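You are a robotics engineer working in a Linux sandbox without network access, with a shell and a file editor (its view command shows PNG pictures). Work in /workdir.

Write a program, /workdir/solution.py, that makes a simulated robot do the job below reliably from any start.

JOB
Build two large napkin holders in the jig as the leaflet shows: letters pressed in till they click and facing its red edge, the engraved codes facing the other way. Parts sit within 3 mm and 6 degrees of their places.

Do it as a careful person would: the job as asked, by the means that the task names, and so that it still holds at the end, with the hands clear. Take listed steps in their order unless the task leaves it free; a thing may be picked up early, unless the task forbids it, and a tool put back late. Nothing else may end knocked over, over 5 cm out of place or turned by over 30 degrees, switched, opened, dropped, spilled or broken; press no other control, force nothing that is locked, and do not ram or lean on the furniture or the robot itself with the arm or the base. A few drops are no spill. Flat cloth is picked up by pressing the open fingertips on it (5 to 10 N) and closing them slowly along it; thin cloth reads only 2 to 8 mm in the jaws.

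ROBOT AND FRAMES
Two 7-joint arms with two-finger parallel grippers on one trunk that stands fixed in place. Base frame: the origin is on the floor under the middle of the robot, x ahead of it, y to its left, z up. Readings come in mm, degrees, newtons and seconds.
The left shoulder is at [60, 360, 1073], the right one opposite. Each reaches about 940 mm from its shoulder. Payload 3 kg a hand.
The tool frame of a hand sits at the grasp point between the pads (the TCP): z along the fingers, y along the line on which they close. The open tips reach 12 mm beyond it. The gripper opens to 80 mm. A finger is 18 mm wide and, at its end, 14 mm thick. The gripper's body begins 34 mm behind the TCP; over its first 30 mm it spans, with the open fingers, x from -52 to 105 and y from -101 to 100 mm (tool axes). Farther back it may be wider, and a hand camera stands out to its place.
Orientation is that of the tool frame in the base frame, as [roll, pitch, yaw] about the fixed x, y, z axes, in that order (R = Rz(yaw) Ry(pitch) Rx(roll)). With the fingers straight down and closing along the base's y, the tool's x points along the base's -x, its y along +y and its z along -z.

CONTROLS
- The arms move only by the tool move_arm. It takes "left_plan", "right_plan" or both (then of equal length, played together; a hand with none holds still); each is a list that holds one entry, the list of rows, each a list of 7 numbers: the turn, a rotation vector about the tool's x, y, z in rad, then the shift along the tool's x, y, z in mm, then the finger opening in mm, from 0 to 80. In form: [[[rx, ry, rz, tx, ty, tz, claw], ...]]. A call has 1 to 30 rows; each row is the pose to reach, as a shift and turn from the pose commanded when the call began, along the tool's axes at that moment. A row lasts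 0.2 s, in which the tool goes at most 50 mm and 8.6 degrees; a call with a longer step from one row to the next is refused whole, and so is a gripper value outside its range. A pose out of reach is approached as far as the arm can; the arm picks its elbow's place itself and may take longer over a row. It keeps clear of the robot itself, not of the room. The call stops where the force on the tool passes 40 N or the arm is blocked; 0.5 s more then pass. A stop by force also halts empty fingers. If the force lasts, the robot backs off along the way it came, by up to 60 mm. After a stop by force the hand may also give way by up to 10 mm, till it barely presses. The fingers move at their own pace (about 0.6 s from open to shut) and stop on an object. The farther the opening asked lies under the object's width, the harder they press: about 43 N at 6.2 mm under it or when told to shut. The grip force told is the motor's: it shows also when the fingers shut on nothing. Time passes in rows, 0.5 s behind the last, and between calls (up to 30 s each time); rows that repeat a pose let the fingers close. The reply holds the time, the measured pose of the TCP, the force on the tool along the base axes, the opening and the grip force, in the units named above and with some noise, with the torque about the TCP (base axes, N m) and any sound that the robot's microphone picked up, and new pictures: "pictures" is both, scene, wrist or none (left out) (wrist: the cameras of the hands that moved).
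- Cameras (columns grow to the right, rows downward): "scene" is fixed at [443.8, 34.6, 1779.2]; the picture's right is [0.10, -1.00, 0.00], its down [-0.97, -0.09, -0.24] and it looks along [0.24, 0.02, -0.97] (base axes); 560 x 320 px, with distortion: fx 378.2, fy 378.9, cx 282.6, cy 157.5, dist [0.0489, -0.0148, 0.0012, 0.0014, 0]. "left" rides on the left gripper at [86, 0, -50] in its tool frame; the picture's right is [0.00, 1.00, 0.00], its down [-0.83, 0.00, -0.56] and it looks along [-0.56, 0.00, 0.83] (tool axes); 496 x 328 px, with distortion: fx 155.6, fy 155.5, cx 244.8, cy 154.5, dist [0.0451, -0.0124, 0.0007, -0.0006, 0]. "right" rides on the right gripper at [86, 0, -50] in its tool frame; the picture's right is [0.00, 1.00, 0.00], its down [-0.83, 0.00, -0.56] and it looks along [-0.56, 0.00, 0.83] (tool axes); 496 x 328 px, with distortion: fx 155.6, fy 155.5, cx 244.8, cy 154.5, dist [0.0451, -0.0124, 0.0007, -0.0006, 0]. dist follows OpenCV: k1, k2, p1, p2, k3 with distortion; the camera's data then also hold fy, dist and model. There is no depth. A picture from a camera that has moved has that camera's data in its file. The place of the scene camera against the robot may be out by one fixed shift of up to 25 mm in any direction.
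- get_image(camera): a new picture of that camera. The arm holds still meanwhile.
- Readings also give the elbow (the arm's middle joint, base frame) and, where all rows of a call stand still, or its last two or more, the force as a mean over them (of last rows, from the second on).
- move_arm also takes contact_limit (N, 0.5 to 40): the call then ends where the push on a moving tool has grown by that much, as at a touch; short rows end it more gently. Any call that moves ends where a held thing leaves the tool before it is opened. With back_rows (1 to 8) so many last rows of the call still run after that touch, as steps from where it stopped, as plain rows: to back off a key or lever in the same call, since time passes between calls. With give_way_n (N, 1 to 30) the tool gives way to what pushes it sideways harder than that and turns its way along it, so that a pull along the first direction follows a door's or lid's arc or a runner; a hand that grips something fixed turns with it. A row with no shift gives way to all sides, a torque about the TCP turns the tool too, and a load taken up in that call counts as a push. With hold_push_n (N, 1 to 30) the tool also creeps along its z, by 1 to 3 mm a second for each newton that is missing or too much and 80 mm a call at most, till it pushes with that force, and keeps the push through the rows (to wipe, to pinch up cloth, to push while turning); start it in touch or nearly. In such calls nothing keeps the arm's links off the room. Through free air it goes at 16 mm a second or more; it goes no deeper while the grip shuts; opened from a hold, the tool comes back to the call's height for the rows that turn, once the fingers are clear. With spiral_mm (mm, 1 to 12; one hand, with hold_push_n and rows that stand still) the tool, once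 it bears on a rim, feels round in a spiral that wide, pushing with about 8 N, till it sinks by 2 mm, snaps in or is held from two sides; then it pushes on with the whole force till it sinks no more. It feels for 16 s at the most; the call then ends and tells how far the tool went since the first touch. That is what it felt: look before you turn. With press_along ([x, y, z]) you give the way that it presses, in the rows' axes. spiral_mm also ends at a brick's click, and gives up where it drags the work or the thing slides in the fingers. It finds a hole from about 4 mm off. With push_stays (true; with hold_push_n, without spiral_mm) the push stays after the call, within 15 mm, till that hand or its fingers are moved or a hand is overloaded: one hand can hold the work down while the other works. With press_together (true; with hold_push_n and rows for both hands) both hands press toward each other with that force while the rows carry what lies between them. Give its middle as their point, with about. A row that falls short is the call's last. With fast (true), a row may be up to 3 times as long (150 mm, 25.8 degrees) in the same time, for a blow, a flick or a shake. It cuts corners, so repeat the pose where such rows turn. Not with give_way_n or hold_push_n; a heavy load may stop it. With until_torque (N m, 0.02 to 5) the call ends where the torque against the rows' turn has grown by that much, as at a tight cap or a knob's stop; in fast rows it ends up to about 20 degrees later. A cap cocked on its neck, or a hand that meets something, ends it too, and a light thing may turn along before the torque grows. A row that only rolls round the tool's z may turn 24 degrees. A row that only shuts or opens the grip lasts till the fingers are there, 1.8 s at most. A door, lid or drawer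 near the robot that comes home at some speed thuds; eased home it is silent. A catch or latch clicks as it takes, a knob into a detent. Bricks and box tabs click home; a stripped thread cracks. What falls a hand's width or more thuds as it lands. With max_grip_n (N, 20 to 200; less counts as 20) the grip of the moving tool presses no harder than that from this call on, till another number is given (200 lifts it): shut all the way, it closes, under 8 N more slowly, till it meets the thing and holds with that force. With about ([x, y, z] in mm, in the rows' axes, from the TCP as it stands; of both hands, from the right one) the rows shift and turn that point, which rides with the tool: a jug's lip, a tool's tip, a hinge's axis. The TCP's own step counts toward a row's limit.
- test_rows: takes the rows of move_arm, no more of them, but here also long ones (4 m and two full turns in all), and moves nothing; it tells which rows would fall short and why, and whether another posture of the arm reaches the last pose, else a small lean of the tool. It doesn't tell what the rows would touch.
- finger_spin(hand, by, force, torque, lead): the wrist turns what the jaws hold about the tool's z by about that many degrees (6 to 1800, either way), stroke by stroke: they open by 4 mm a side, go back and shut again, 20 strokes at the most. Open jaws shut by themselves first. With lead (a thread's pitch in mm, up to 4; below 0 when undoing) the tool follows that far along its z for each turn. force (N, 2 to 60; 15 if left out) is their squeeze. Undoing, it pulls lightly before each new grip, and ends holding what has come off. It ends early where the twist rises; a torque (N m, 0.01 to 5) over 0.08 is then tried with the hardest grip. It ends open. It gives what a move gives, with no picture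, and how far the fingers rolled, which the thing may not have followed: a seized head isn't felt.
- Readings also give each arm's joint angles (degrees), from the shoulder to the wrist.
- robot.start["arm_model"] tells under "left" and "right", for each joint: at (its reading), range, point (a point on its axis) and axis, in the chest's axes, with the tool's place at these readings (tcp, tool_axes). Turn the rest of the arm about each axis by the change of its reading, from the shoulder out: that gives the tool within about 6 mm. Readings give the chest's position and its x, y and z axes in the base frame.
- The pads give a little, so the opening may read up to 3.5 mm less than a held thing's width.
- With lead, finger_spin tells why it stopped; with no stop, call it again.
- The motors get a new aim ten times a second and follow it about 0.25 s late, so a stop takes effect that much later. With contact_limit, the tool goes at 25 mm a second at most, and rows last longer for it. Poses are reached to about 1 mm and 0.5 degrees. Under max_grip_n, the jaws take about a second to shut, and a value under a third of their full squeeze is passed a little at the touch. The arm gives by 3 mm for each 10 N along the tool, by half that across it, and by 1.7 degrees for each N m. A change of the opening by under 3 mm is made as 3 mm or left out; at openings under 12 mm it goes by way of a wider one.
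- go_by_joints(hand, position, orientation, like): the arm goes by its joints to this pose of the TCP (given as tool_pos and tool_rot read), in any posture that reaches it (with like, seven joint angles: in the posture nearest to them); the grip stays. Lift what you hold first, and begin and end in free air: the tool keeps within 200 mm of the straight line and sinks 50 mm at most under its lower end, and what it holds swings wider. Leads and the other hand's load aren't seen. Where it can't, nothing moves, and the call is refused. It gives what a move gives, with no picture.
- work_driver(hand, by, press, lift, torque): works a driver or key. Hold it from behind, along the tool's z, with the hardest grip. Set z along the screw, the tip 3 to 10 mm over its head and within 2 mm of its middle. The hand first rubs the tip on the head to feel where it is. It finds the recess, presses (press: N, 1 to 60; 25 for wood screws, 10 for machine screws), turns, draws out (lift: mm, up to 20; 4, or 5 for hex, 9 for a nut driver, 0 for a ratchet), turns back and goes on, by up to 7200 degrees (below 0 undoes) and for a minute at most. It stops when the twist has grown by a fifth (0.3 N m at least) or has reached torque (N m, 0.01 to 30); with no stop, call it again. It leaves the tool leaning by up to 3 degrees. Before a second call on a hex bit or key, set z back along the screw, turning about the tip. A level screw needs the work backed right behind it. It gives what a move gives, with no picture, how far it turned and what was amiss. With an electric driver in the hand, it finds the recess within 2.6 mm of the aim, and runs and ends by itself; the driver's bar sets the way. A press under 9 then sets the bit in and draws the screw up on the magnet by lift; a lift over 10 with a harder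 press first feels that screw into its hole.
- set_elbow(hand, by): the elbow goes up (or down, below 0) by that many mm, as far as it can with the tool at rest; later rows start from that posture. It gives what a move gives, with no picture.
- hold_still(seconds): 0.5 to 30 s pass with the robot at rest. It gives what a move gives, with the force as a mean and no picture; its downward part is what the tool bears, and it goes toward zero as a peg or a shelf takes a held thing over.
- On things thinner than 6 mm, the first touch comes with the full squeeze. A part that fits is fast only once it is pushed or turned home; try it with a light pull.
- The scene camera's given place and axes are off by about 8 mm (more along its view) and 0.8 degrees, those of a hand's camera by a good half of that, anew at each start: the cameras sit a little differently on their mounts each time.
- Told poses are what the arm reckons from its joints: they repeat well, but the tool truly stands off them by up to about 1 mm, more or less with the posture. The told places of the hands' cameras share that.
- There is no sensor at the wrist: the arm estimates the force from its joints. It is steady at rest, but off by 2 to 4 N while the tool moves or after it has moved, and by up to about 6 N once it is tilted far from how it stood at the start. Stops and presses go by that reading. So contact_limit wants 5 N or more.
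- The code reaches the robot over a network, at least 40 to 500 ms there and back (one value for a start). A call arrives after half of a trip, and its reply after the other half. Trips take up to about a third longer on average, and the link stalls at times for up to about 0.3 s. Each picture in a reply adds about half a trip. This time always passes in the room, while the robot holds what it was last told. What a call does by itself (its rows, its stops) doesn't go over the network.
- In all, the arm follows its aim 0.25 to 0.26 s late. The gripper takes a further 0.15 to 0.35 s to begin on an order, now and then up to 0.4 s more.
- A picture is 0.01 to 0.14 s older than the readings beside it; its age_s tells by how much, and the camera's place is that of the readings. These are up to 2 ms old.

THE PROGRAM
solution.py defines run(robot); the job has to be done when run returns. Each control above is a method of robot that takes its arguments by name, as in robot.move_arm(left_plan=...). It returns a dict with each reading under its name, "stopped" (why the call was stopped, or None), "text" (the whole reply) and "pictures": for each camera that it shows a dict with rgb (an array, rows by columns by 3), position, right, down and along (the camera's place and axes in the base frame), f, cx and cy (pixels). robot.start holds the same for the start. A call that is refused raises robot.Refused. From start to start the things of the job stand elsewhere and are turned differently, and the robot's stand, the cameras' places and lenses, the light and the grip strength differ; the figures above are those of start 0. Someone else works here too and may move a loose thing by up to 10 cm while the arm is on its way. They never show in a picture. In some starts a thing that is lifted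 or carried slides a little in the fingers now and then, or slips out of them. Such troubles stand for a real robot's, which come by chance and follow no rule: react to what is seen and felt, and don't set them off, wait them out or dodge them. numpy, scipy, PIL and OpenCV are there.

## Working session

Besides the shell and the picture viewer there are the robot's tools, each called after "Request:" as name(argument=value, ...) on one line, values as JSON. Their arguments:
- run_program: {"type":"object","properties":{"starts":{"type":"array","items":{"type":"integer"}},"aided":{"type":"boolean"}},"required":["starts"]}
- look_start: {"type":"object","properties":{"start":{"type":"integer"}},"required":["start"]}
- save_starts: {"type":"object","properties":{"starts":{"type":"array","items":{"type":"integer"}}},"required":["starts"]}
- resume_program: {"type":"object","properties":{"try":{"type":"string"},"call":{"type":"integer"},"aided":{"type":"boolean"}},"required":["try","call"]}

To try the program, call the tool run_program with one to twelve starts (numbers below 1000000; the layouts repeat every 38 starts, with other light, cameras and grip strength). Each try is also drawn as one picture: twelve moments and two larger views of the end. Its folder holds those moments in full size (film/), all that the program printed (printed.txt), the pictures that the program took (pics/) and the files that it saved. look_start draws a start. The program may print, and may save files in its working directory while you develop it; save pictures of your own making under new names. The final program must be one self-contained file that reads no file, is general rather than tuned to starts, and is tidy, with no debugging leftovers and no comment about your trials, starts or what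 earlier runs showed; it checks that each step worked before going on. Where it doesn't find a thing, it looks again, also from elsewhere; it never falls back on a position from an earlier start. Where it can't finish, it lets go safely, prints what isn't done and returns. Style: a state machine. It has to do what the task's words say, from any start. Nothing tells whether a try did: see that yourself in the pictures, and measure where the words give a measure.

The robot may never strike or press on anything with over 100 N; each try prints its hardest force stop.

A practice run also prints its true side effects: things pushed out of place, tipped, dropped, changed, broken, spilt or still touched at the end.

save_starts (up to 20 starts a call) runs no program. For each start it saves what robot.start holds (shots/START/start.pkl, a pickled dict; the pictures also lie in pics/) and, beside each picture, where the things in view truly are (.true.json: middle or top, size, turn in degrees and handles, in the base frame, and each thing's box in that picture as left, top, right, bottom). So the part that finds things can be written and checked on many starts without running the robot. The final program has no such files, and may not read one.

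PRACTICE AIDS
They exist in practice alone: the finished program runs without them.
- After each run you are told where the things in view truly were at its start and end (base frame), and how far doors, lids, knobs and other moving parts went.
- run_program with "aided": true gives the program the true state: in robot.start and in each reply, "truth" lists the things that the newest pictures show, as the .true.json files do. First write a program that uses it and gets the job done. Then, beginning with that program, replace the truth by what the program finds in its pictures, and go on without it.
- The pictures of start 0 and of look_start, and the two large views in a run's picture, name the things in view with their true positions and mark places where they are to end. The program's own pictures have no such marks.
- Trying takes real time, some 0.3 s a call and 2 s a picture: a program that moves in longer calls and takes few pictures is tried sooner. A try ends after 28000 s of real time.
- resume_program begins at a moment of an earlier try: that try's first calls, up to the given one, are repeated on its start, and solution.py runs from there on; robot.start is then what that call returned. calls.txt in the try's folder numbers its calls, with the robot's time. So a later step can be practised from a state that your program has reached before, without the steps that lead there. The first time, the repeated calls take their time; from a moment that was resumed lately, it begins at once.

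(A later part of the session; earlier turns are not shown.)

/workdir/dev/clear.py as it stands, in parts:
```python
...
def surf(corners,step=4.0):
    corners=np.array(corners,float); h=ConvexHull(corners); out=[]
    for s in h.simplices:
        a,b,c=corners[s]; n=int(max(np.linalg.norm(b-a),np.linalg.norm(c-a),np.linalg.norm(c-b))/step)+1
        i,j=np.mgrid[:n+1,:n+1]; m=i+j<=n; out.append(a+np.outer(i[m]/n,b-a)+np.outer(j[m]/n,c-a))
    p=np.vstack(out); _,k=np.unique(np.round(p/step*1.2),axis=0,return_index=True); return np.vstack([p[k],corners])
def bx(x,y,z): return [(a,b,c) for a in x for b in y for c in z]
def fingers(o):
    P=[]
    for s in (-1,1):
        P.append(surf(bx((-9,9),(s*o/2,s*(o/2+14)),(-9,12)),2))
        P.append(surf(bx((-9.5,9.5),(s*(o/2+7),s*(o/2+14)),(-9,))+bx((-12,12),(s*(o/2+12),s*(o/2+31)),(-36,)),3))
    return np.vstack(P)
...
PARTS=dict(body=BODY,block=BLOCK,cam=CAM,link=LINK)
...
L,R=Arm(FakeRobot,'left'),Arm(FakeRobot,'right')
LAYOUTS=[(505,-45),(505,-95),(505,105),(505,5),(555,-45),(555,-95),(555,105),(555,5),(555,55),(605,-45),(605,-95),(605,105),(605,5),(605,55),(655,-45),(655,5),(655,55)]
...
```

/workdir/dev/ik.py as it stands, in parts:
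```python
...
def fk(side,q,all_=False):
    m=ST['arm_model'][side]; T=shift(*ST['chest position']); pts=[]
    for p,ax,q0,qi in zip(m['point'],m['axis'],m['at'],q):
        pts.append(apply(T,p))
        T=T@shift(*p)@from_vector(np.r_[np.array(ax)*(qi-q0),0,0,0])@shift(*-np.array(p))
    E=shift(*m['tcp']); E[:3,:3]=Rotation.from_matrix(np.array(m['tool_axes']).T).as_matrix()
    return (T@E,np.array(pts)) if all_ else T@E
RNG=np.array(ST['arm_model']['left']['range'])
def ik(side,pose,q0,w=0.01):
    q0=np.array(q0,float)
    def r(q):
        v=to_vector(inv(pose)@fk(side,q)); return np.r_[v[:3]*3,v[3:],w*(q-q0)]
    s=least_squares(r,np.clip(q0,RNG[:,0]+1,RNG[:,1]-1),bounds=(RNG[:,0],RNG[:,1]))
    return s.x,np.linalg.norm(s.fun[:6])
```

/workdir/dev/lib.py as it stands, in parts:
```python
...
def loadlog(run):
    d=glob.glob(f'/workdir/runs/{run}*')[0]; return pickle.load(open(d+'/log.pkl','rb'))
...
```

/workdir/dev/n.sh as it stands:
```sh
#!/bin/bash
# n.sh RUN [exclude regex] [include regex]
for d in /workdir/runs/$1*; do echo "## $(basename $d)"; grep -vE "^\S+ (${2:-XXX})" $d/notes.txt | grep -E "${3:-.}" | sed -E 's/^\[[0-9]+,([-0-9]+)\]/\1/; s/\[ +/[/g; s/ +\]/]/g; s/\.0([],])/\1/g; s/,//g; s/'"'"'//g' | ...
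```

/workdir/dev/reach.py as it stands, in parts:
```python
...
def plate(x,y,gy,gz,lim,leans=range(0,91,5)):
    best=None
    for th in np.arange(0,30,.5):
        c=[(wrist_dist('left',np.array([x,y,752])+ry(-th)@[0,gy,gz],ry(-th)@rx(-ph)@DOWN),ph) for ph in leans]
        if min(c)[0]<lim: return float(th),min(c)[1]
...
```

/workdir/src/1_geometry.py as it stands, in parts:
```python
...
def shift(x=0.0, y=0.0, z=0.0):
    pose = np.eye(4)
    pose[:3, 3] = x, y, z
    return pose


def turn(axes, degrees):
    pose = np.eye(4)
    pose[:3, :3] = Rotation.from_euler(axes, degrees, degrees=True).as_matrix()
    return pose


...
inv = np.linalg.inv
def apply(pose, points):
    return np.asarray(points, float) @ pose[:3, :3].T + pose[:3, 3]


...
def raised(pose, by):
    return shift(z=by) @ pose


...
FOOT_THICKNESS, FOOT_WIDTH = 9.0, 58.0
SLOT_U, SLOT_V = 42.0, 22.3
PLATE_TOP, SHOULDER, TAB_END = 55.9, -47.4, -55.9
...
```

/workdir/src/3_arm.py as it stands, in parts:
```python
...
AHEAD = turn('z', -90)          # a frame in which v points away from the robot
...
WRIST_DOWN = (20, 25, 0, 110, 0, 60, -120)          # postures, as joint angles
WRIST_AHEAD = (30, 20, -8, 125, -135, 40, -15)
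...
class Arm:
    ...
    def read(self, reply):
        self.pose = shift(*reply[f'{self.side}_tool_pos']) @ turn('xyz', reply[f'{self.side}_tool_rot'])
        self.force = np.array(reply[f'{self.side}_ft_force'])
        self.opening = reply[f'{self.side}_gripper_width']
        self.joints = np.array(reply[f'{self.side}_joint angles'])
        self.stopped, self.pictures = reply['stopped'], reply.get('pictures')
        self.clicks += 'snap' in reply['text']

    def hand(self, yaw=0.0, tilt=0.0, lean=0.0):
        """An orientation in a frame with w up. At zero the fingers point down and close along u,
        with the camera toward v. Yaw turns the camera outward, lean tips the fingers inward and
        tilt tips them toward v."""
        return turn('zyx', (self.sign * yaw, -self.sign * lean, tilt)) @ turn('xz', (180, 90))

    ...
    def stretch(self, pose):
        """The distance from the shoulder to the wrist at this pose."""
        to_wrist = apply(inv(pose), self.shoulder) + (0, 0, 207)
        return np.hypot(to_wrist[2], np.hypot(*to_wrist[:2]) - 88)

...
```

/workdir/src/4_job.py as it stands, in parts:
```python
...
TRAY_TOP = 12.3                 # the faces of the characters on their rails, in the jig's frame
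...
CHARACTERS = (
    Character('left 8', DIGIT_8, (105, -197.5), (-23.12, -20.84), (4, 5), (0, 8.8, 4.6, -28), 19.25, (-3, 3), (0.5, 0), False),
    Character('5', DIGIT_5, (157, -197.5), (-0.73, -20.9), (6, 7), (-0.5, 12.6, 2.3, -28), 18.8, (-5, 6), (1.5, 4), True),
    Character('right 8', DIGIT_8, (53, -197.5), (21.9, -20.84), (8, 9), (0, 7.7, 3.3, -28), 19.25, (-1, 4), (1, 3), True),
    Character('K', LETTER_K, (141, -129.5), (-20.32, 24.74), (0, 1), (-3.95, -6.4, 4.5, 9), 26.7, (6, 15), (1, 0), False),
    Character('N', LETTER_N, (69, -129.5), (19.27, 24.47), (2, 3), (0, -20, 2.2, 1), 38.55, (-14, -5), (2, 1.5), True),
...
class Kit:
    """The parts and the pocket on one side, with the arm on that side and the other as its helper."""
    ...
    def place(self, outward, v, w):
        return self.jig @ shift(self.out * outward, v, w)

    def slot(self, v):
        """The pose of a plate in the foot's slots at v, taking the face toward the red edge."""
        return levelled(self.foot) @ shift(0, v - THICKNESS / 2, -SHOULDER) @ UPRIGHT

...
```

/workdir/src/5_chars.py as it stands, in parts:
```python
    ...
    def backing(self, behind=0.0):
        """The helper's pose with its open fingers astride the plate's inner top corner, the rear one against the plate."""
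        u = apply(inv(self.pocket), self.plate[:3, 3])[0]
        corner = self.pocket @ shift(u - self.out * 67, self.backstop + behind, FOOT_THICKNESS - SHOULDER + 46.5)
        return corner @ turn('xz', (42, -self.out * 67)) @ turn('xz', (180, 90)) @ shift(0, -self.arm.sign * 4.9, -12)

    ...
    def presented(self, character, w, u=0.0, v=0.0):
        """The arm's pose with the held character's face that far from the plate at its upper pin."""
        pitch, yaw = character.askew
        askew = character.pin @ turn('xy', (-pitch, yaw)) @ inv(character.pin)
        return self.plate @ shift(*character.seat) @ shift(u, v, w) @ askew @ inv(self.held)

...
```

View /workdir/v/a.png

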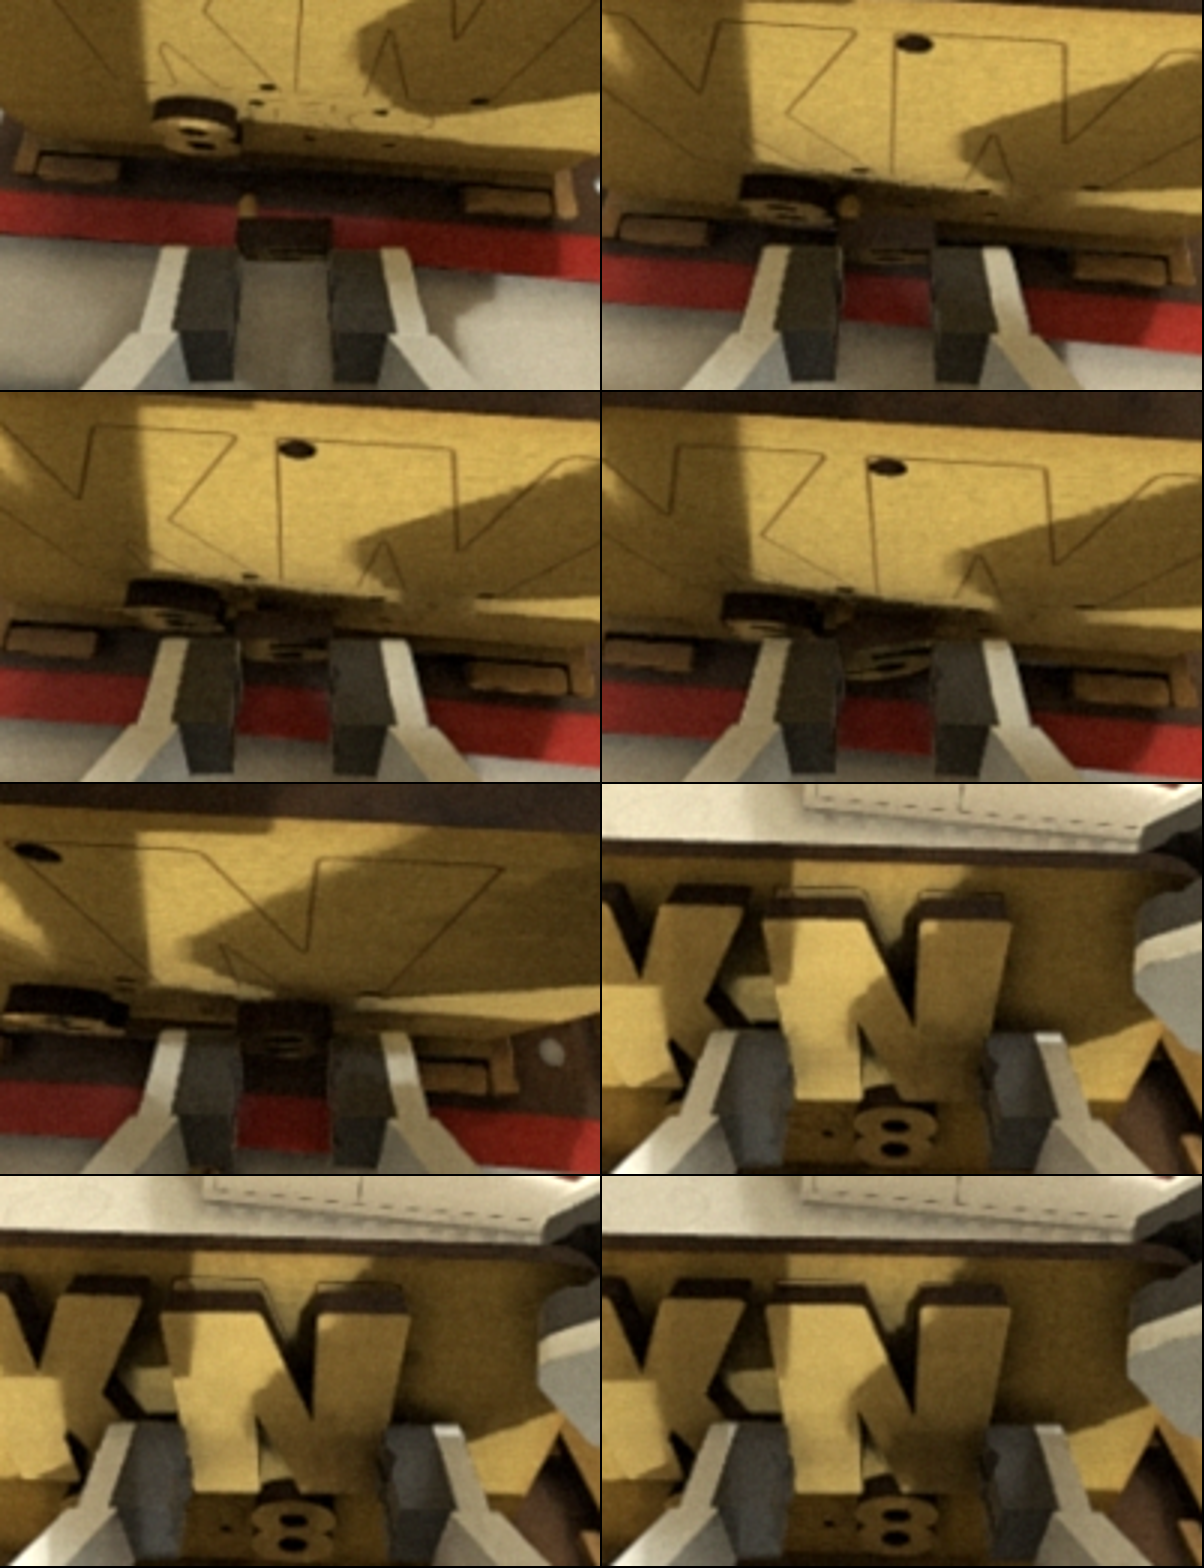

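```bash
cd /workdir && python3 - <<'E'
exec(open('/workdir/dev/lib.py').read())
for run in ('065_start9','065_start27'):
    L=loadlog(run); print(run)
    for i,l in enumerate(L):
        if i in (0,1,11,12,13,14,15,16,17,18) or 29<i<51: print(i,l['side'][0],l['pose'][:3,3].round(),l['q'].round())
E
cat dev/ik.py dev/kin.py; W=200 dev/n.sh 065_start9 XXX '!'
```

```text
065_start9
0 l [ 560.   60. 1000.] [  29.    4.    3.  132.  -31.   26. -123.]
1 l [507.   0. 885.] [  34.   17.    4.  130.  -40.   21. -106.]
11 l [632. -30. 805.] [40. 50. -8. 82. 14. 58. 25.]
12 l [616.  -9. 810.] [ 37.  38.  -6. 110. -62.  13. -89.]
13 l [683. -64. 812.] [ 37.  55.  -1.  73. -18.  51. -41.]
14 l [536. 221. 875.] [ 30.  11. -14. 138.   5.  31.  13.]
15 l [527. 220. 874.] [ 31.  10. -14. 140.   5.  30.  13.]
16 l [474. 226. 801.] [  26.   16.   -7.  146.   68.   21. -136.]
17 l [704.   6. 791.] [ 32.  51.  -6.  87.  37.  35. -91.]
18 l [634.   0. 816.] [  55.   41.  -23.  112.   -5.   10. -135.]
30 r [ 616. -199.  810.] [ -36.   42.   48.  125. -109.   29.  -82.]
31 r [ 682. -144.  812.] [-20.  52.  47. 101. -67.  53. -28.]
32 r [ 535. -410.  875.] [-67.  16.  58. 141. -26.  33.  12.]
33 r [ 527. -410.  874.] [-69.  16.  60. 142. -26.  32.  12.]
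34 r [ 475. -415.  801.] [-88.  41.  61. 148. -43.  24. -80.]
35 r [ 705. -195.  791.] [-34.  59.  49. 103. -39.  34. -62.]
36 r [ 635. -191.  817.] [-26.  38.  39. 121. -90.  23. -94.]
37 r [ 657. -411.  859.] [ -58.   37.   47.  124.  -78.   17. -129.]
38 r [ 672. -452.  823.] [ -56.   49.   52.  108.  -52.   50. -158.]
39 r [597. -42. 883.] [  -6.   44.   46.  132. -153.   91.  -33.]
40 r [528. -41. 884.] [  -5.   41.   50.  141. -148.   99.  -31.]
41 r [554. -56. 846.] [ -21.   36.   51.  134. -154.   48.  -31.]
42 r [554. -56. 846.] [ -21.   36.   51.  134. -154.   48.  -31.]
43 r [554. -56. 846.] [ -21.   36.   51.  134. -154.   48.  -30.]
44 l [657. 221. 858.] [  40.   28.  -22.  128.   28.    3. -185.]
45 l [672. 262. 823.] [  36.   37.  -27.  110.   26.   39. -188.]
065_start27
0 l [ 560.   60. 1000.] [  30.    4.    1.  131.  -30.   26. -123.]
1 l [556. 115. 885.] [  27.   14.   -3.  136.  -36.   13. -122.]
11 l [682.  86. 805.] [ 39.  50. -20.  84.  23.  59.  10.]
12 l [665. 106. 809.] [  39.   39.  -21.  116.  -43.   -0. -111.]
13 l [732.  51. 811.] [ 39.  52. -15.  81.  -3.  44. -58.]
14 l [585. 321. 874.] [ 39.  18. -34. 132.  17.  35.  -8.]
15 l [576. 320. 874.] [ 40.  16. -34. 134.  16.  34.  -7.]
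16 l [523. 326. 801.] [  22.   20.  -18.  140.   60.   30. -141.]
17 l [753. 106. 791.] [  29.   53.  -14.   83.   44.   43. -102.]
18 l [683.  99. 816.] [  46.   41.  -22.  113.   13.    6. -160.]
30 r [666. -85. 810.] [  38.   39.  -18.  114.  -46.    2. -108.]
31 r [732. -29. 812.] [ 37.  54. -11.  77.  -6.  46. -55.]
32 r [ 585. -311.  876.] [ 35.  17. -29. 132.  14.  34.  -4.]
33 r [ 576. -310.  874.] [ 38.  16. -31. 133.  15.  34.  -5.]
34 r [ 523. -316.  800.] [  20.   20.  -15.  140.   59.   29. -140.]
35 r [754. -96. 791.] [  27.   53.  -11.   82.   41.   41. -100.]
36 r [684. -91. 816.] [  45.   41.  -21.  112.    6.    7. -154.]
37 r [ 707. -311.  859.] [  21.   31.  -14.  121.   27.    5. -196.]
38 r [ 722. -352.  822.] [  16.   40.  -17.  100.   16.   42. -190.]
39 r [597. -42. 884.] [  28.   32.   13.  129. -140.   80.  -17.]
40 r [527. -42. 883.] [  32.   28.   16.  139. -134.   86.  -15.]
41 r [603.  44. 846.] [  25.   35.   14.  112. -142.   35.  -22.]
42 r [603.  44. 845.] [  25.   35.   14.  112. -142.   35.  -22.]
43 r [603.  44. 845.] [  25.   35.   14.  112. -142.   35.  -22.]
44 l [707. 320. 858.] [  23.   31.  -16.  120.   35.    6. -203.]
45 l [721. 363. 822.] [  18.   41.  -20.  100.   19.   42. -192.]
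46 l [597.  43. 883.] [  32.   32.   10.  129. -138.   78.  -17.]
47 l [528.  42. 884.] [  36.   27.   13.  138. -132.   84.  -15.]
48 l [603. -35. 846.] [  29.   34.    9.  113. -143.   33.  -19.]
49 l [603. -35. 846.] [  29.   34.    9.  113. -143.   33.  -19.]
50 l [603. -35. 846.] [  29.   34.    9.  113. -143.   33.  -19.]
exec(open('/workdir/dev/clear.py').read())
from scipy.optimize import least_squares
ST=FakeRobot.start
def fk(side,q,all_=False):
    m=ST['arm_model'][side]; T=shift(*ST['chest position']); pts=[]
    for p,ax,q0,qi in zip(m['point'],m['axis'],m['at'],q):
        pts.append(apply(T,p))
        T=T@shift(*p)@from_vector(np.r_[np.array(ax)*(qi-q0),0,0,0])@shift(*-np.array(p))
    E=shift(*m['tcp']); E[:3,:3]=Rotation.from_matrix(np.array(m['tool_axes']).T).as_matrix()
    return (T@E,np.array(pts)) if all_ else T@E
RNG=np.array(ST['arm_model']['left']['range'])
def ik(side,pose,q0,w=0.01):
    q0=np.array(q0,float)
    def r(q):
        v=to_vector(inv(pose)@fk(side,q)); return np.r_[v[:3]*3,v[3:],w*(q-q0)]
    s=least_squares(r,np.clip(q0,RNG[:,0]+1,RNG[:,1]-1),bounds=(RNG[:,0],RNG[:,1]))
    return s.x,np.linalg.norm(s.fun[:6])
import numpy as np
from scipy.spatial.transform import Rotation as Rot
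def wrist_dist(hand,p,R):
    S=np.array([60,360 if hand=='left' else -360,1073.]); z=R[:,2]; v=np.array(p)-207*z-S; a=v@z; b=np.sqrt(v@v-a*a)
    return np.hypot(a,b-88)
## 065_start9
45 ! move_arm the left forearm leant on something up to 100 N | stopped in row 2 (left hand): the arm was blocked; the commanded pose is now the measured one
```

```bash
cd /workdir && cat > dev/q1.py <<'E'
exec(open('/workdir/dev/ik.py').read())
for F,cy in LAYOUTS:
  for arm in (L,R):
    k=Kit(arm,R if arm is L else L,shift(F+200.5,cy,748)@AHEAD); k.foot=raised(k.pocket,9); k.plate=k.slot(-SLOT_V); o=[]
    for c in CHARACTERS:
        pinch=arm.pinch(*c.pinch); cam=apply(pinch,(86,0,-50)); pl=k.place(*c.tray,TRAY_TOP)
        sp=((0,32,62),(0,75,62)) if c.digit else ((0,0,125),(0,45,110))
        k.held=inv(pinch)
        o.append([arm.stretch(pl@pinch)]+[arm.stretch(pl@shift(*(s-cam))@pinch) for s in sp]+[arm.stretch(k.presented(c,0))])
    k.backstop=-20.5
    o=np.array(o); st=arm.stretch(shift(*k.place(70,-140,170)[:3,3])@AHEAD@arm.hand(0,-28))
    if max(o.max(),st)>690: print(F,cy,arm.side[0],o.round().astype(int).tolist(),'stage %.0f'%st,'helper %.0f'%k.helper.stretch(k.backing()))
print(L.shoulder,R.shoulder)
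E
python3 dev/q1.py
```

```text
605 -45 l [[643, 572, 611, 592], [627, 550, 590, 598], [665, 597, 634, 609], [564, 487, 529, 584], [608, 538, 578, 601]] stage 702 helper 623
605 -95 l [[665, 596, 633, 611], [645, 571, 610, 619], [689, 624, 660, 632], [585, 512, 552, 605], [634, 566, 604, 624]] stage 724 helper 608
605 105 r [[670, 601, 638, 636], [650, 576, 614, 621], [694, 629, 665, 614], [593, 517, 557, 634], [639, 572, 610, 608]] stage 728 helper 605
605 55 r [[647, 577, 615, 613], [630, 554, 594, 601], [669, 602, 639, 595], [571, 492, 534, 609], [613, 544, 583, 587]] stage 706 helper 620
655 -45 l [[689, 617, 656, 636], [673, 597, 637, 641], [709, 640, 678, 652], [609, 532, 574, 627], [652, 581, 621, 643]] stage 747 helper 670
655 -45 r [[659, 584, 625, 623], [649, 570, 612, 615], [674, 602, 642, 613], [583, 499, 544, 613], [616, 540, 583, 601]] stage 716 helper 703
655 5 l [[671, 597, 638, 621], [659, 580, 622, 624], [688, 618, 657, 633], [592, 513, 556, 611], [631, 557, 599, 624]] stage 729 helper 687
655 5 r [[674, 601, 641, 638], [662, 583, 624, 628], [692, 622, 661, 624], [597, 516, 560, 630], [635, 562, 603, 614]] stage 732 helper 684
655 55 l [[656, 581, 622, 610], [647, 568, 609, 610], [670, 598, 638, 618], [578, 497, 542, 597], [612, 537, 580, 609]] stage 713 helper 707
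655 55 r [[692, 621, 660, 656], [677, 600, 640, 644], [713, 645, 683, 639], [616, 536, 578, 651], [657, 586, 626, 631]] stage 751 helper 667
[  60.1  360.1 1073.1] [  60.1 -359.9 1073.1]
```

```bash
cd /workdir && cat > dev/q2.py <<'E'
exec(open('/workdir/dev/ik.py').read())
from dataclasses import replace
F,cy=555,5
def dist(A,B): return cKDTree(A).query(B)[0].min()
for arm in (L,R):
    k=Kit(arm,R if arm is L else L,shift(F+200.5,cy,748)@AHEAD); k.foot=raised(k.pocket,9); k.plate=k.slot(-SLOT_V); k.backstop=-19.5
    for c in list(CHARACTERS)+[replace(CHARACTERS[4],pinch=p) for p in ((0,0,2.4,6),(0,-6,2.4,4),(0,-9,2.2,1))]:
        k.held=inv(arm.pinch(*c.pinch)); o=[]
        for w,op,ho in ((50,c.width,26),(30,c.width,13),(14,c.width,13),(5,c.width+4.5,13),(0,c.width+4.5,13)):
            P=k.presented(c,w); H=shift(max(0,6-w)*.7)@k.backing()
            parts=dict(f=fingers(op),**PARTS); hp=apply(H,hand(ho))
            d={n:dist(hp,apply(P,p)) for n,p in parts.items()}; n=min(d,key=d.get); o.append('%s %.0f'%(n,d[n]))
        pts=apply(k.presented(c,5),hand(c.width)); m=pts[:,0]>F-75; t=m&(pts[:,0]>F-20)&(pts[:,0]<F+105)
        print(arm.side,c.name,c.pinch,o,'low table %.0f tray %.0f'%(pts[m,2].min(),pts[t,2].min()))
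E
python3 dev/q2.py
```

```text
left left 8 (0, 8.8, 4.6, -28) ['body 20', 'body 8', 'body 6', 'body 5', 'body 4'] low table 766 tray 766
left 5 (-0.5, 12.6, 2.3, -28) ['body 13', 'body 2', 'body 1', 'body 1', 'body 1'] low table 771 tray 771
left right 8 (0, 7.7, 3.3, -28) ['cam 11', 'body 7', 'body 5', 'link 5', 'link 4'] low table 765 tray 765
left K (-3.95, -6.4, 4.5, 9) ['body 26', 'body 26', 'body 25', 'body 25', 'body 25'] low table 754 tray 762
left N (0, -20, 2.2, 1) ['cam 16', 'cam 7', 'cam 10', 'cam 13', 'cam 13'] low table 767 tray 767
left N (0, 0, 2.4, 6) ['body 16', 'f 12', 'f 6', 'f 5', 'f 6'] low table 778 tray 780
left N (0, -6, 2.4, 4) ['body 19', 'cam 12', 'f 10', 'f 9', 'f 9'] low table 777 tray 777
left N (0, -9, 2.2, 1) ['body 18', 'cam 11', 'body 12', 'body 10', 'f 10'] low table 778 tray 778
right left 8 (0, 8.8, 4.6, -28) ['cam 12', 'body 7', 'body 6', 'body 5', 'body 4'] low table 766 tray 766
right 5 (-0.5, 12.6, 2.3, -28) ['body 19', 'body 7', 'body 1', 'body 2', 'body 1'] low table 771 tray 771
right right 8 (0, 7.7, 3.3, -28) ['body 23', 'body 11', 'body 5', 'body 4', 'body 4'] low table 765 tray 765
right K (-3.95, -6.4, 4.5, 9) ['cam 23', 'cam 11', 'cam 4', 'cam 7', 'cam 7'] low table 754 tray 762
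right N (0, -20, 2.2, 1) ['body 30', 'body 26', 'body 23', 'body 22', 'body 22'] low table 767 tray 767
right N (0, 0, 2.4, 6) ['body 16', 'body 14', 'body 12', 'body 12', 'body 11'] low table 778 tray 780
right N (0, -6, 2.4, 4) ['body 20', 'body 17', 'body 15', 'body 14', 'body 14'] low table 777 tray 777
right N (0, -9, 2.2, 1) ['body 19', 'body 15', 'body 13', 'body 11', 'body 11'] low table 778 tray 778
```

```bash
cd /workdir && cat > dev/q3.py <<'E'
exec(open('/workdir/dev/ik.py').read())
from dataclasses import replace
import itertools
CH=list(CHARACTERS); CH[4]=replace(CH[4],pinch=(0,-3,2.4,5))
def kit(arm,F=555,cy=5):
    k=Kit(arm,R if arm is L else L,shift(F+200.5,cy,748)@AHEAD); k.foot=raised(k.pocket,9); k.plate=k.slot(-SLOT_V); return k
def backing(k,a,b,c,back=0):
    corner=k.pocket@shift(-k.out*67,-19.5+back,FOOT_THICKNESS-SHOULDER+46.5)
    return corner@turn('yxz',(k.out*c,a,-k.out*b))@turn('xz',(180,90))@shift(0,-k.arm.sign*4.9,-12)
T={}
for arm in (L,R):
    k=kit(arm)
    for grp,cs in (('d',CH[:3]),('l',CH[3:])):
        P=[]
        for c in cs:
            k.held=inv(arm.pinch(*c.pinch))
            for w in (30,14,4): P.append(apply(k.presented(c,w),hand(c.width+4.5)))
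        T[arm.side,grp]=cKDTree(np.vstack(P))
    T[arm.side,'o']=cKDTree(apply(k.plate@shift(-k.out*190),surf(bx((-75,75),(-55,56),(-7,8)))))
H=hand(16); H26=hand(26); far=[kit(a,655,cy) for a in (L,R) for cy in (-45,55)]
res=[]
for a,b,c in itertools.product((30,36,42,48,54),(45,52,60,67,75),(-24,-16,-8,0,8,16)):
    r={}
    for g in 'dlo': r[g]=min(T[arm.side,g].query(apply(backing(kit(arm),a,b,c),H26 if g=='o' else H),distance_upper_bound=30)[0].min() for arm in (L,R))
    st=max(k.helper.stretch(backing(k,a,b,c)) for k in far)
    res.append((min(r.values()),a,b,c,*r.values(),st))
res=np.array(res); np.save('/tmp/res.npy',res); res=res[res[:,-1]<713]
print(res[np.argsort(-res[:,0])][:14].round(0)); print(res[np.argsort(-np.minimum(res[:,4],res[:,6]))][:8].round(0));print(res[np.argsort(-np.minimum(res[:,5],res[:,6]))][:8].round(0))
E
time python3 dev/q3.py
```

```text
[[  2.  48.  52. -16.   9.   4.   2. 708.]
 [  2.  48.  60.  -8.   3.   5.   2. 706.]
 [  1.  48.  45. -24.  11.   3.   1. 711.]
 [  1.  42.  67.   0.   1.   4.   4. 708.]
 [  1.  54.  52. -16.   3.   2.   1. 702.]
 [  1.  42.  52.  -8.   2.   1.   8. 705.]
 [  0.  54.  45. -16.   1.   1.   0. 693.]
 [  0.  54.  52.  -8.   0.   1.   1. 692.]
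 [  0.  54.  45. -24.   6.   1.   0. 705.]
 [  0.  48.  45. -16.   5.   0.   1. 699.]
 [  0.  48.  52.  -8.   1.   0.   4. 697.]
 [  0.  42.  60.   0.   0.   0.  11. 701.]
 [  0.  54.  60.   0.   0.   0.   2. 690.]
 [  0.  30.  75.  16.   0.   0.  17. 705.]]
[[  0.  42.  45. -16.   4.   0.   4. 708.]
 [  2.  48.  52. -16.   9.   4.   2. 708.]
 [  2.  48.  60.  -8.   3.   5.   2. 706.]
 [  1.  42.  52.  -8.   2.   1.   8. 705.]
 [  0.  36.  60.   0.   1.   0.  14. 710.]
 [  0.  48.  45. -16.   5.   0.   1. 699.]
 [  1.  48.  45. -24.  11.   3.   1. 711.]
 [  0.  42.  45.  -8.   1.   0.   7. 699.]]
[[  0.  36.  75.   8.   0.   4.   7. 710.]
 [  1.  42.  67.   0.   1.   4.   4. 708.]
 [  0.  48.  67.   0.   0.   6.   2. 702.]
 [  2.  48.  52. -16.   9.   4.   2. 708.]
 [  2.  48.  60.  -8.   3.   5.   2. 706.]
 [  0.  42.  75.   8.   0.   2.   2. 703.]
 [  0.  42.  67.   8.   0.   1.  11. 697.]
 [  1.  48.  45. -24.  11.   3.   1. 711.]]
real	0m10.971s
user	0m10.903s
sys	0m0.079s
```

```bash
cd /workdir && sed -i 's/for c in list(CHARACTERS)+.*/for c in [replace(CHARACTERS[1],pinch=(-.5,12.6,2.3,t),askew=a) for t,a in (((-24),(1.5,4)),(-22,(1.5,4)),(-22,(1,3)),(-20,(1,3)))]+[replace(CHARACTERS[4],pinch=p) for p in ((0,-3,2.4,5),(0,-1,2.4,6))]:/' dev/q2.py && python3 dev/q2.py
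```

```text
left 5 (-0.5, 12.6, 2.3, -24) ['body 20', 'body 9', 'body 7', 'body 7', 'body 7'] low table 765 tray 765
left 5 (-0.5, 12.6, 2.3, -22) ['body 23', 'body 13', 'body 10', 'body 10', 'body 10'] low table 763 tray 763
left 5 (-0.5, 12.6, 2.3, -22) ['body 25', 'body 14', 'body 11', 'body 11', 'body 11'] low table 762 tray 762
left 5 (-0.5, 12.6, 2.3, -20) ['cam 27', 'body 18', 'body 14', 'body 14', 'body 14'] low table 759 tray 759
left N (0, -3, 2.4, 5) ['body 17', 'f 12', 'f 8', 'f 7', 'f 8'] low table 778 tray 778
left N (0, -1, 2.4, 6) ['body 16', 'f 12', 'f 7', 'f 6', 'f 6'] low table 777 tray 779
right 5 (-0.5, 12.6, 2.3, -24) ['body 25', 'body 14', 'body 7', 'body 7', 'body 7'] low table 765 tray 765
right 5 (-0.5, 12.6, 2.3, -22) ['body 29', 'body 18', 'body 10', 'body 10', 'body 10'] low table 763 tray 763
right 5 (-0.5, 12.6, 2.3, -22) ['body 29', 'body 18', 'body 11', 'body 11', 'body 11'] low table 762 tray 762
right 5 (-0.5, 12.6, 2.3, -20) ['cam 30', 'body 22', 'body 15', 'body 14', 'body 14'] low table 759 tray 759
right N (0, -3, 2.4, 5) ['body 18', 'body 15', 'body 14', 'body 13', 'body 13'] low table 778 tray 778
right N (0, -1, 2.4, 6) ['body 17', 'body 15', 'body 13', 'body 13', 'body 12'] low table 777 tray 779
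```

```bash
cd /workdir && cat > dev/q4.py <<'E'
exec(open('/workdir/dev/ik.py').read())
arm=L; k=Kit(R,L,shift(755,5,748)@AHEAD); k.foot=raised(k.pocket,9); k.plate=k.slot(-SLOT_V); k.backstop=-19.5
def at(p,o): return shift(*np.array(p)-o[:3,3])@o
H=hand(30)[::7]; PL=np.array([(-9,y,z) for y in (-117,117) for z in (0,115)])
def flip(name,A,qa,B,qb,pts=H):
    a,ea=ik('left',A,qa); b,eb=ik('left',B,qb); T=[fk('left',a+(b-a)*t) for t in np.linspace(0,1,21)]
    P=np.vstack([apply(t,pts) for t in T]); tcp=np.array([t[:3,3] for t in T])-A[:3,3]
    print(name,a.round(),b.round(),'%.1f %.1f'%(ea,eb),'tcp',tcp.min(0).round(),tcp.max(0).round(),'all',P.min(0).round(),P.max(0).round())
D=lambda y=0,t=0,l=0:AHEAD@arm.hand(y,t,l)
PARK=at((430,370,1000),D(45)); print(ik('left',PARK,WRIST_DOWN)[0].round())
for S in ((560,220,1010),(540,150,1010),(560,300,1010)):
    flip('plate',at(S,D(0,5)),(20,20,-15,120,20,40,-170),at(S,D(0,95)),WRIST_AHEAD,np.vstack([H,PL]))
    flip('watch',at(S,D(45)),WRIST_DOWN,at(S,D(0,70)),WRIST_AHEAD)
    flip('back',at(S,D(45)),WRIST_DOWN,at(S,k.backing()),(22,45,8,90,62,22,85))
for y in (-25,75,175):
    S=(560,y,920)
    flip('digit',at(S,D(0,-28)),WRIST_DOWN,at(S,D(0,62)),WRIST_AHEAD)
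    flip('K',at(S,D(0,9)),WRIST_DOWN,at(S,D(0,99)),WRIST_AHEAD)
print(RNG)
E
python3 dev/q4.py
```

```text
[   8.  -26.  -10.  156.   -6.   50. -132.]
plate [  24.   -3.   -8.  133.   -3.   45. -162.] [  30.   -1.   -7.  156. -155.   72.  -10.] 0.0 0.0 tcp [-32.  -0. -40.] [  8. 107.   0.] all [297. 103. 815.] [ 716.  491. 1273.]
watch [  18.   -1.   -2.  129.   -0.   52. -119.] [  27.   -8.   -9.  148. -148.   34.  -23.] 0.0 0.0 tcp [ 0. -0. -2.] [30. 58. 18.] all [302. 112. 976.] [ 653.  344. 1271.]
back [  18.   -1.   -2.  129.   -0.   52. -119.] [ 12.  -5.  -3. 141.  64.  38.  72.] 0.0 0.0 tcp [ -7. -17.  -3.] [ 0. -0.  0.] all [431. 125. 984.] [ 663.  414. 1271.]
plate [  29.   -2.   -5.  132.   -3.   46. -154.] [  37.    1.   -2.  154. -143.   74.  -15.] 0.0 0.0 tcp [-27.  -0. -43.] [ 9. 97.  0.] all [277.  33. 815.] [ 694.  411. 1273.]
watch [  22.    0.    2.  128.   -0.   52. -111.] [  32.   -7.   -4.  147. -134.   38.  -30.] 0.0 0.0 tcp [ 0. -0. -5.] [26. 52.  9.] all [282.  47. 976.] [ 633.  274. 1270.]
back [  22.    0.    2.  128.   -0.   52. -111.] [ 18.  -6.   2. 142.  69.  32.  76.] 0.0 0.0 tcp [ -8. -24.  -2.] [ 0. -0.  2.] all [411.  49. 987.] [ 643.  344. 1272.]
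plate [  19.   -6.  -12.  136.   -3.   45. -171.] [ -61.  -16.   76.  159. -164.   68.    8.] 0.0 0.0 tcp [-32.  -0. -12.] [  7. 104.  38.] all [297. 172. 846.] [ 722.  566. 1273.]
watch [  14.   -3.   -7.  132.   -0.   51. -128.] [  25.  -11.  -18.  150. -164.   31.  -15.] 0.0 0.0 tcp [ 0. -0. -1.] [32. 65. 25.] all [302. 183. 976.] [ 653.  424. 1272.]
back [  14.   -3.   -7.  132.   -0.   51. -128.] [  7.  -6.  -9. 141.  59.  45.  68.] 0.0 0.0 tcp [ -8. -10.  -6.] [ 0. -0.  0.] all [431. 207. 981.] [ 663.  494. 1270.]
digit [  22.   39.   15.   84.    7.   81. -147.] [  41.   21.    2.  123. -112.   41.  -39.] 0.0 0.0 tcp [ -0.   0. -19.] [60. 66.  9.] all [ 312. -128.  879.] [ 720.  113. 1168.]
K [  31.   22.    8.  114.  -14.   37. -131.] [  52.   32.   -1.  126. -129.   85.  -17.] 0.0 0.0 tcp [-30.  -0. -60.] [ 8. 87.  0.] all [ 297. -126.  822.] [ 659.  126. 1183.]
digit [  16.   30.   12.   98.    7.   78. -156.] [  37.   13.   -3.  134. -126.   37.  -29.] 0.0 0.0 tcp [ -0.  -0. -13.] [65. 80. 17.] all [312. -32. 884.] [ 720.  219. 1168.]
K [  24.   14.    7.  127.  -12.   32. -141.] [  47.   26.   -3.  139. -136.   87.  -10.] 0.0 0.0 tcp [-49.  -0. -64.] [  5. 101.   0.] all [297. -28. 811.] [ 659.  232. 1183.]
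digit [  11.   24.    7.  107.    6.   76. -165.] [  31.    7.   -8.  142. -143.   34.  -20.] 0.0 0.0 tcp [-0. -0. -7.] [70. 95. 29.] all [312.  63. 891.] [ 720.  326. 1168.]
K [  18.    8.    3.  136.   -8.   28. -153.] [  40.   21.   -7.  150. -147.   90.   -3.] 0.0 0.0 tcp [-70.  -0. -68.] [  3. 116.   0.] all [297.  64. 801.] [ 659.  337. 1183.]
[[-164.  164.]
 [ -99.   99.]
 [-164.  164.]
 [   6.  174.]
 [-164.  164.]
 [ -33.  179.]
 [-209.  119.]]
```

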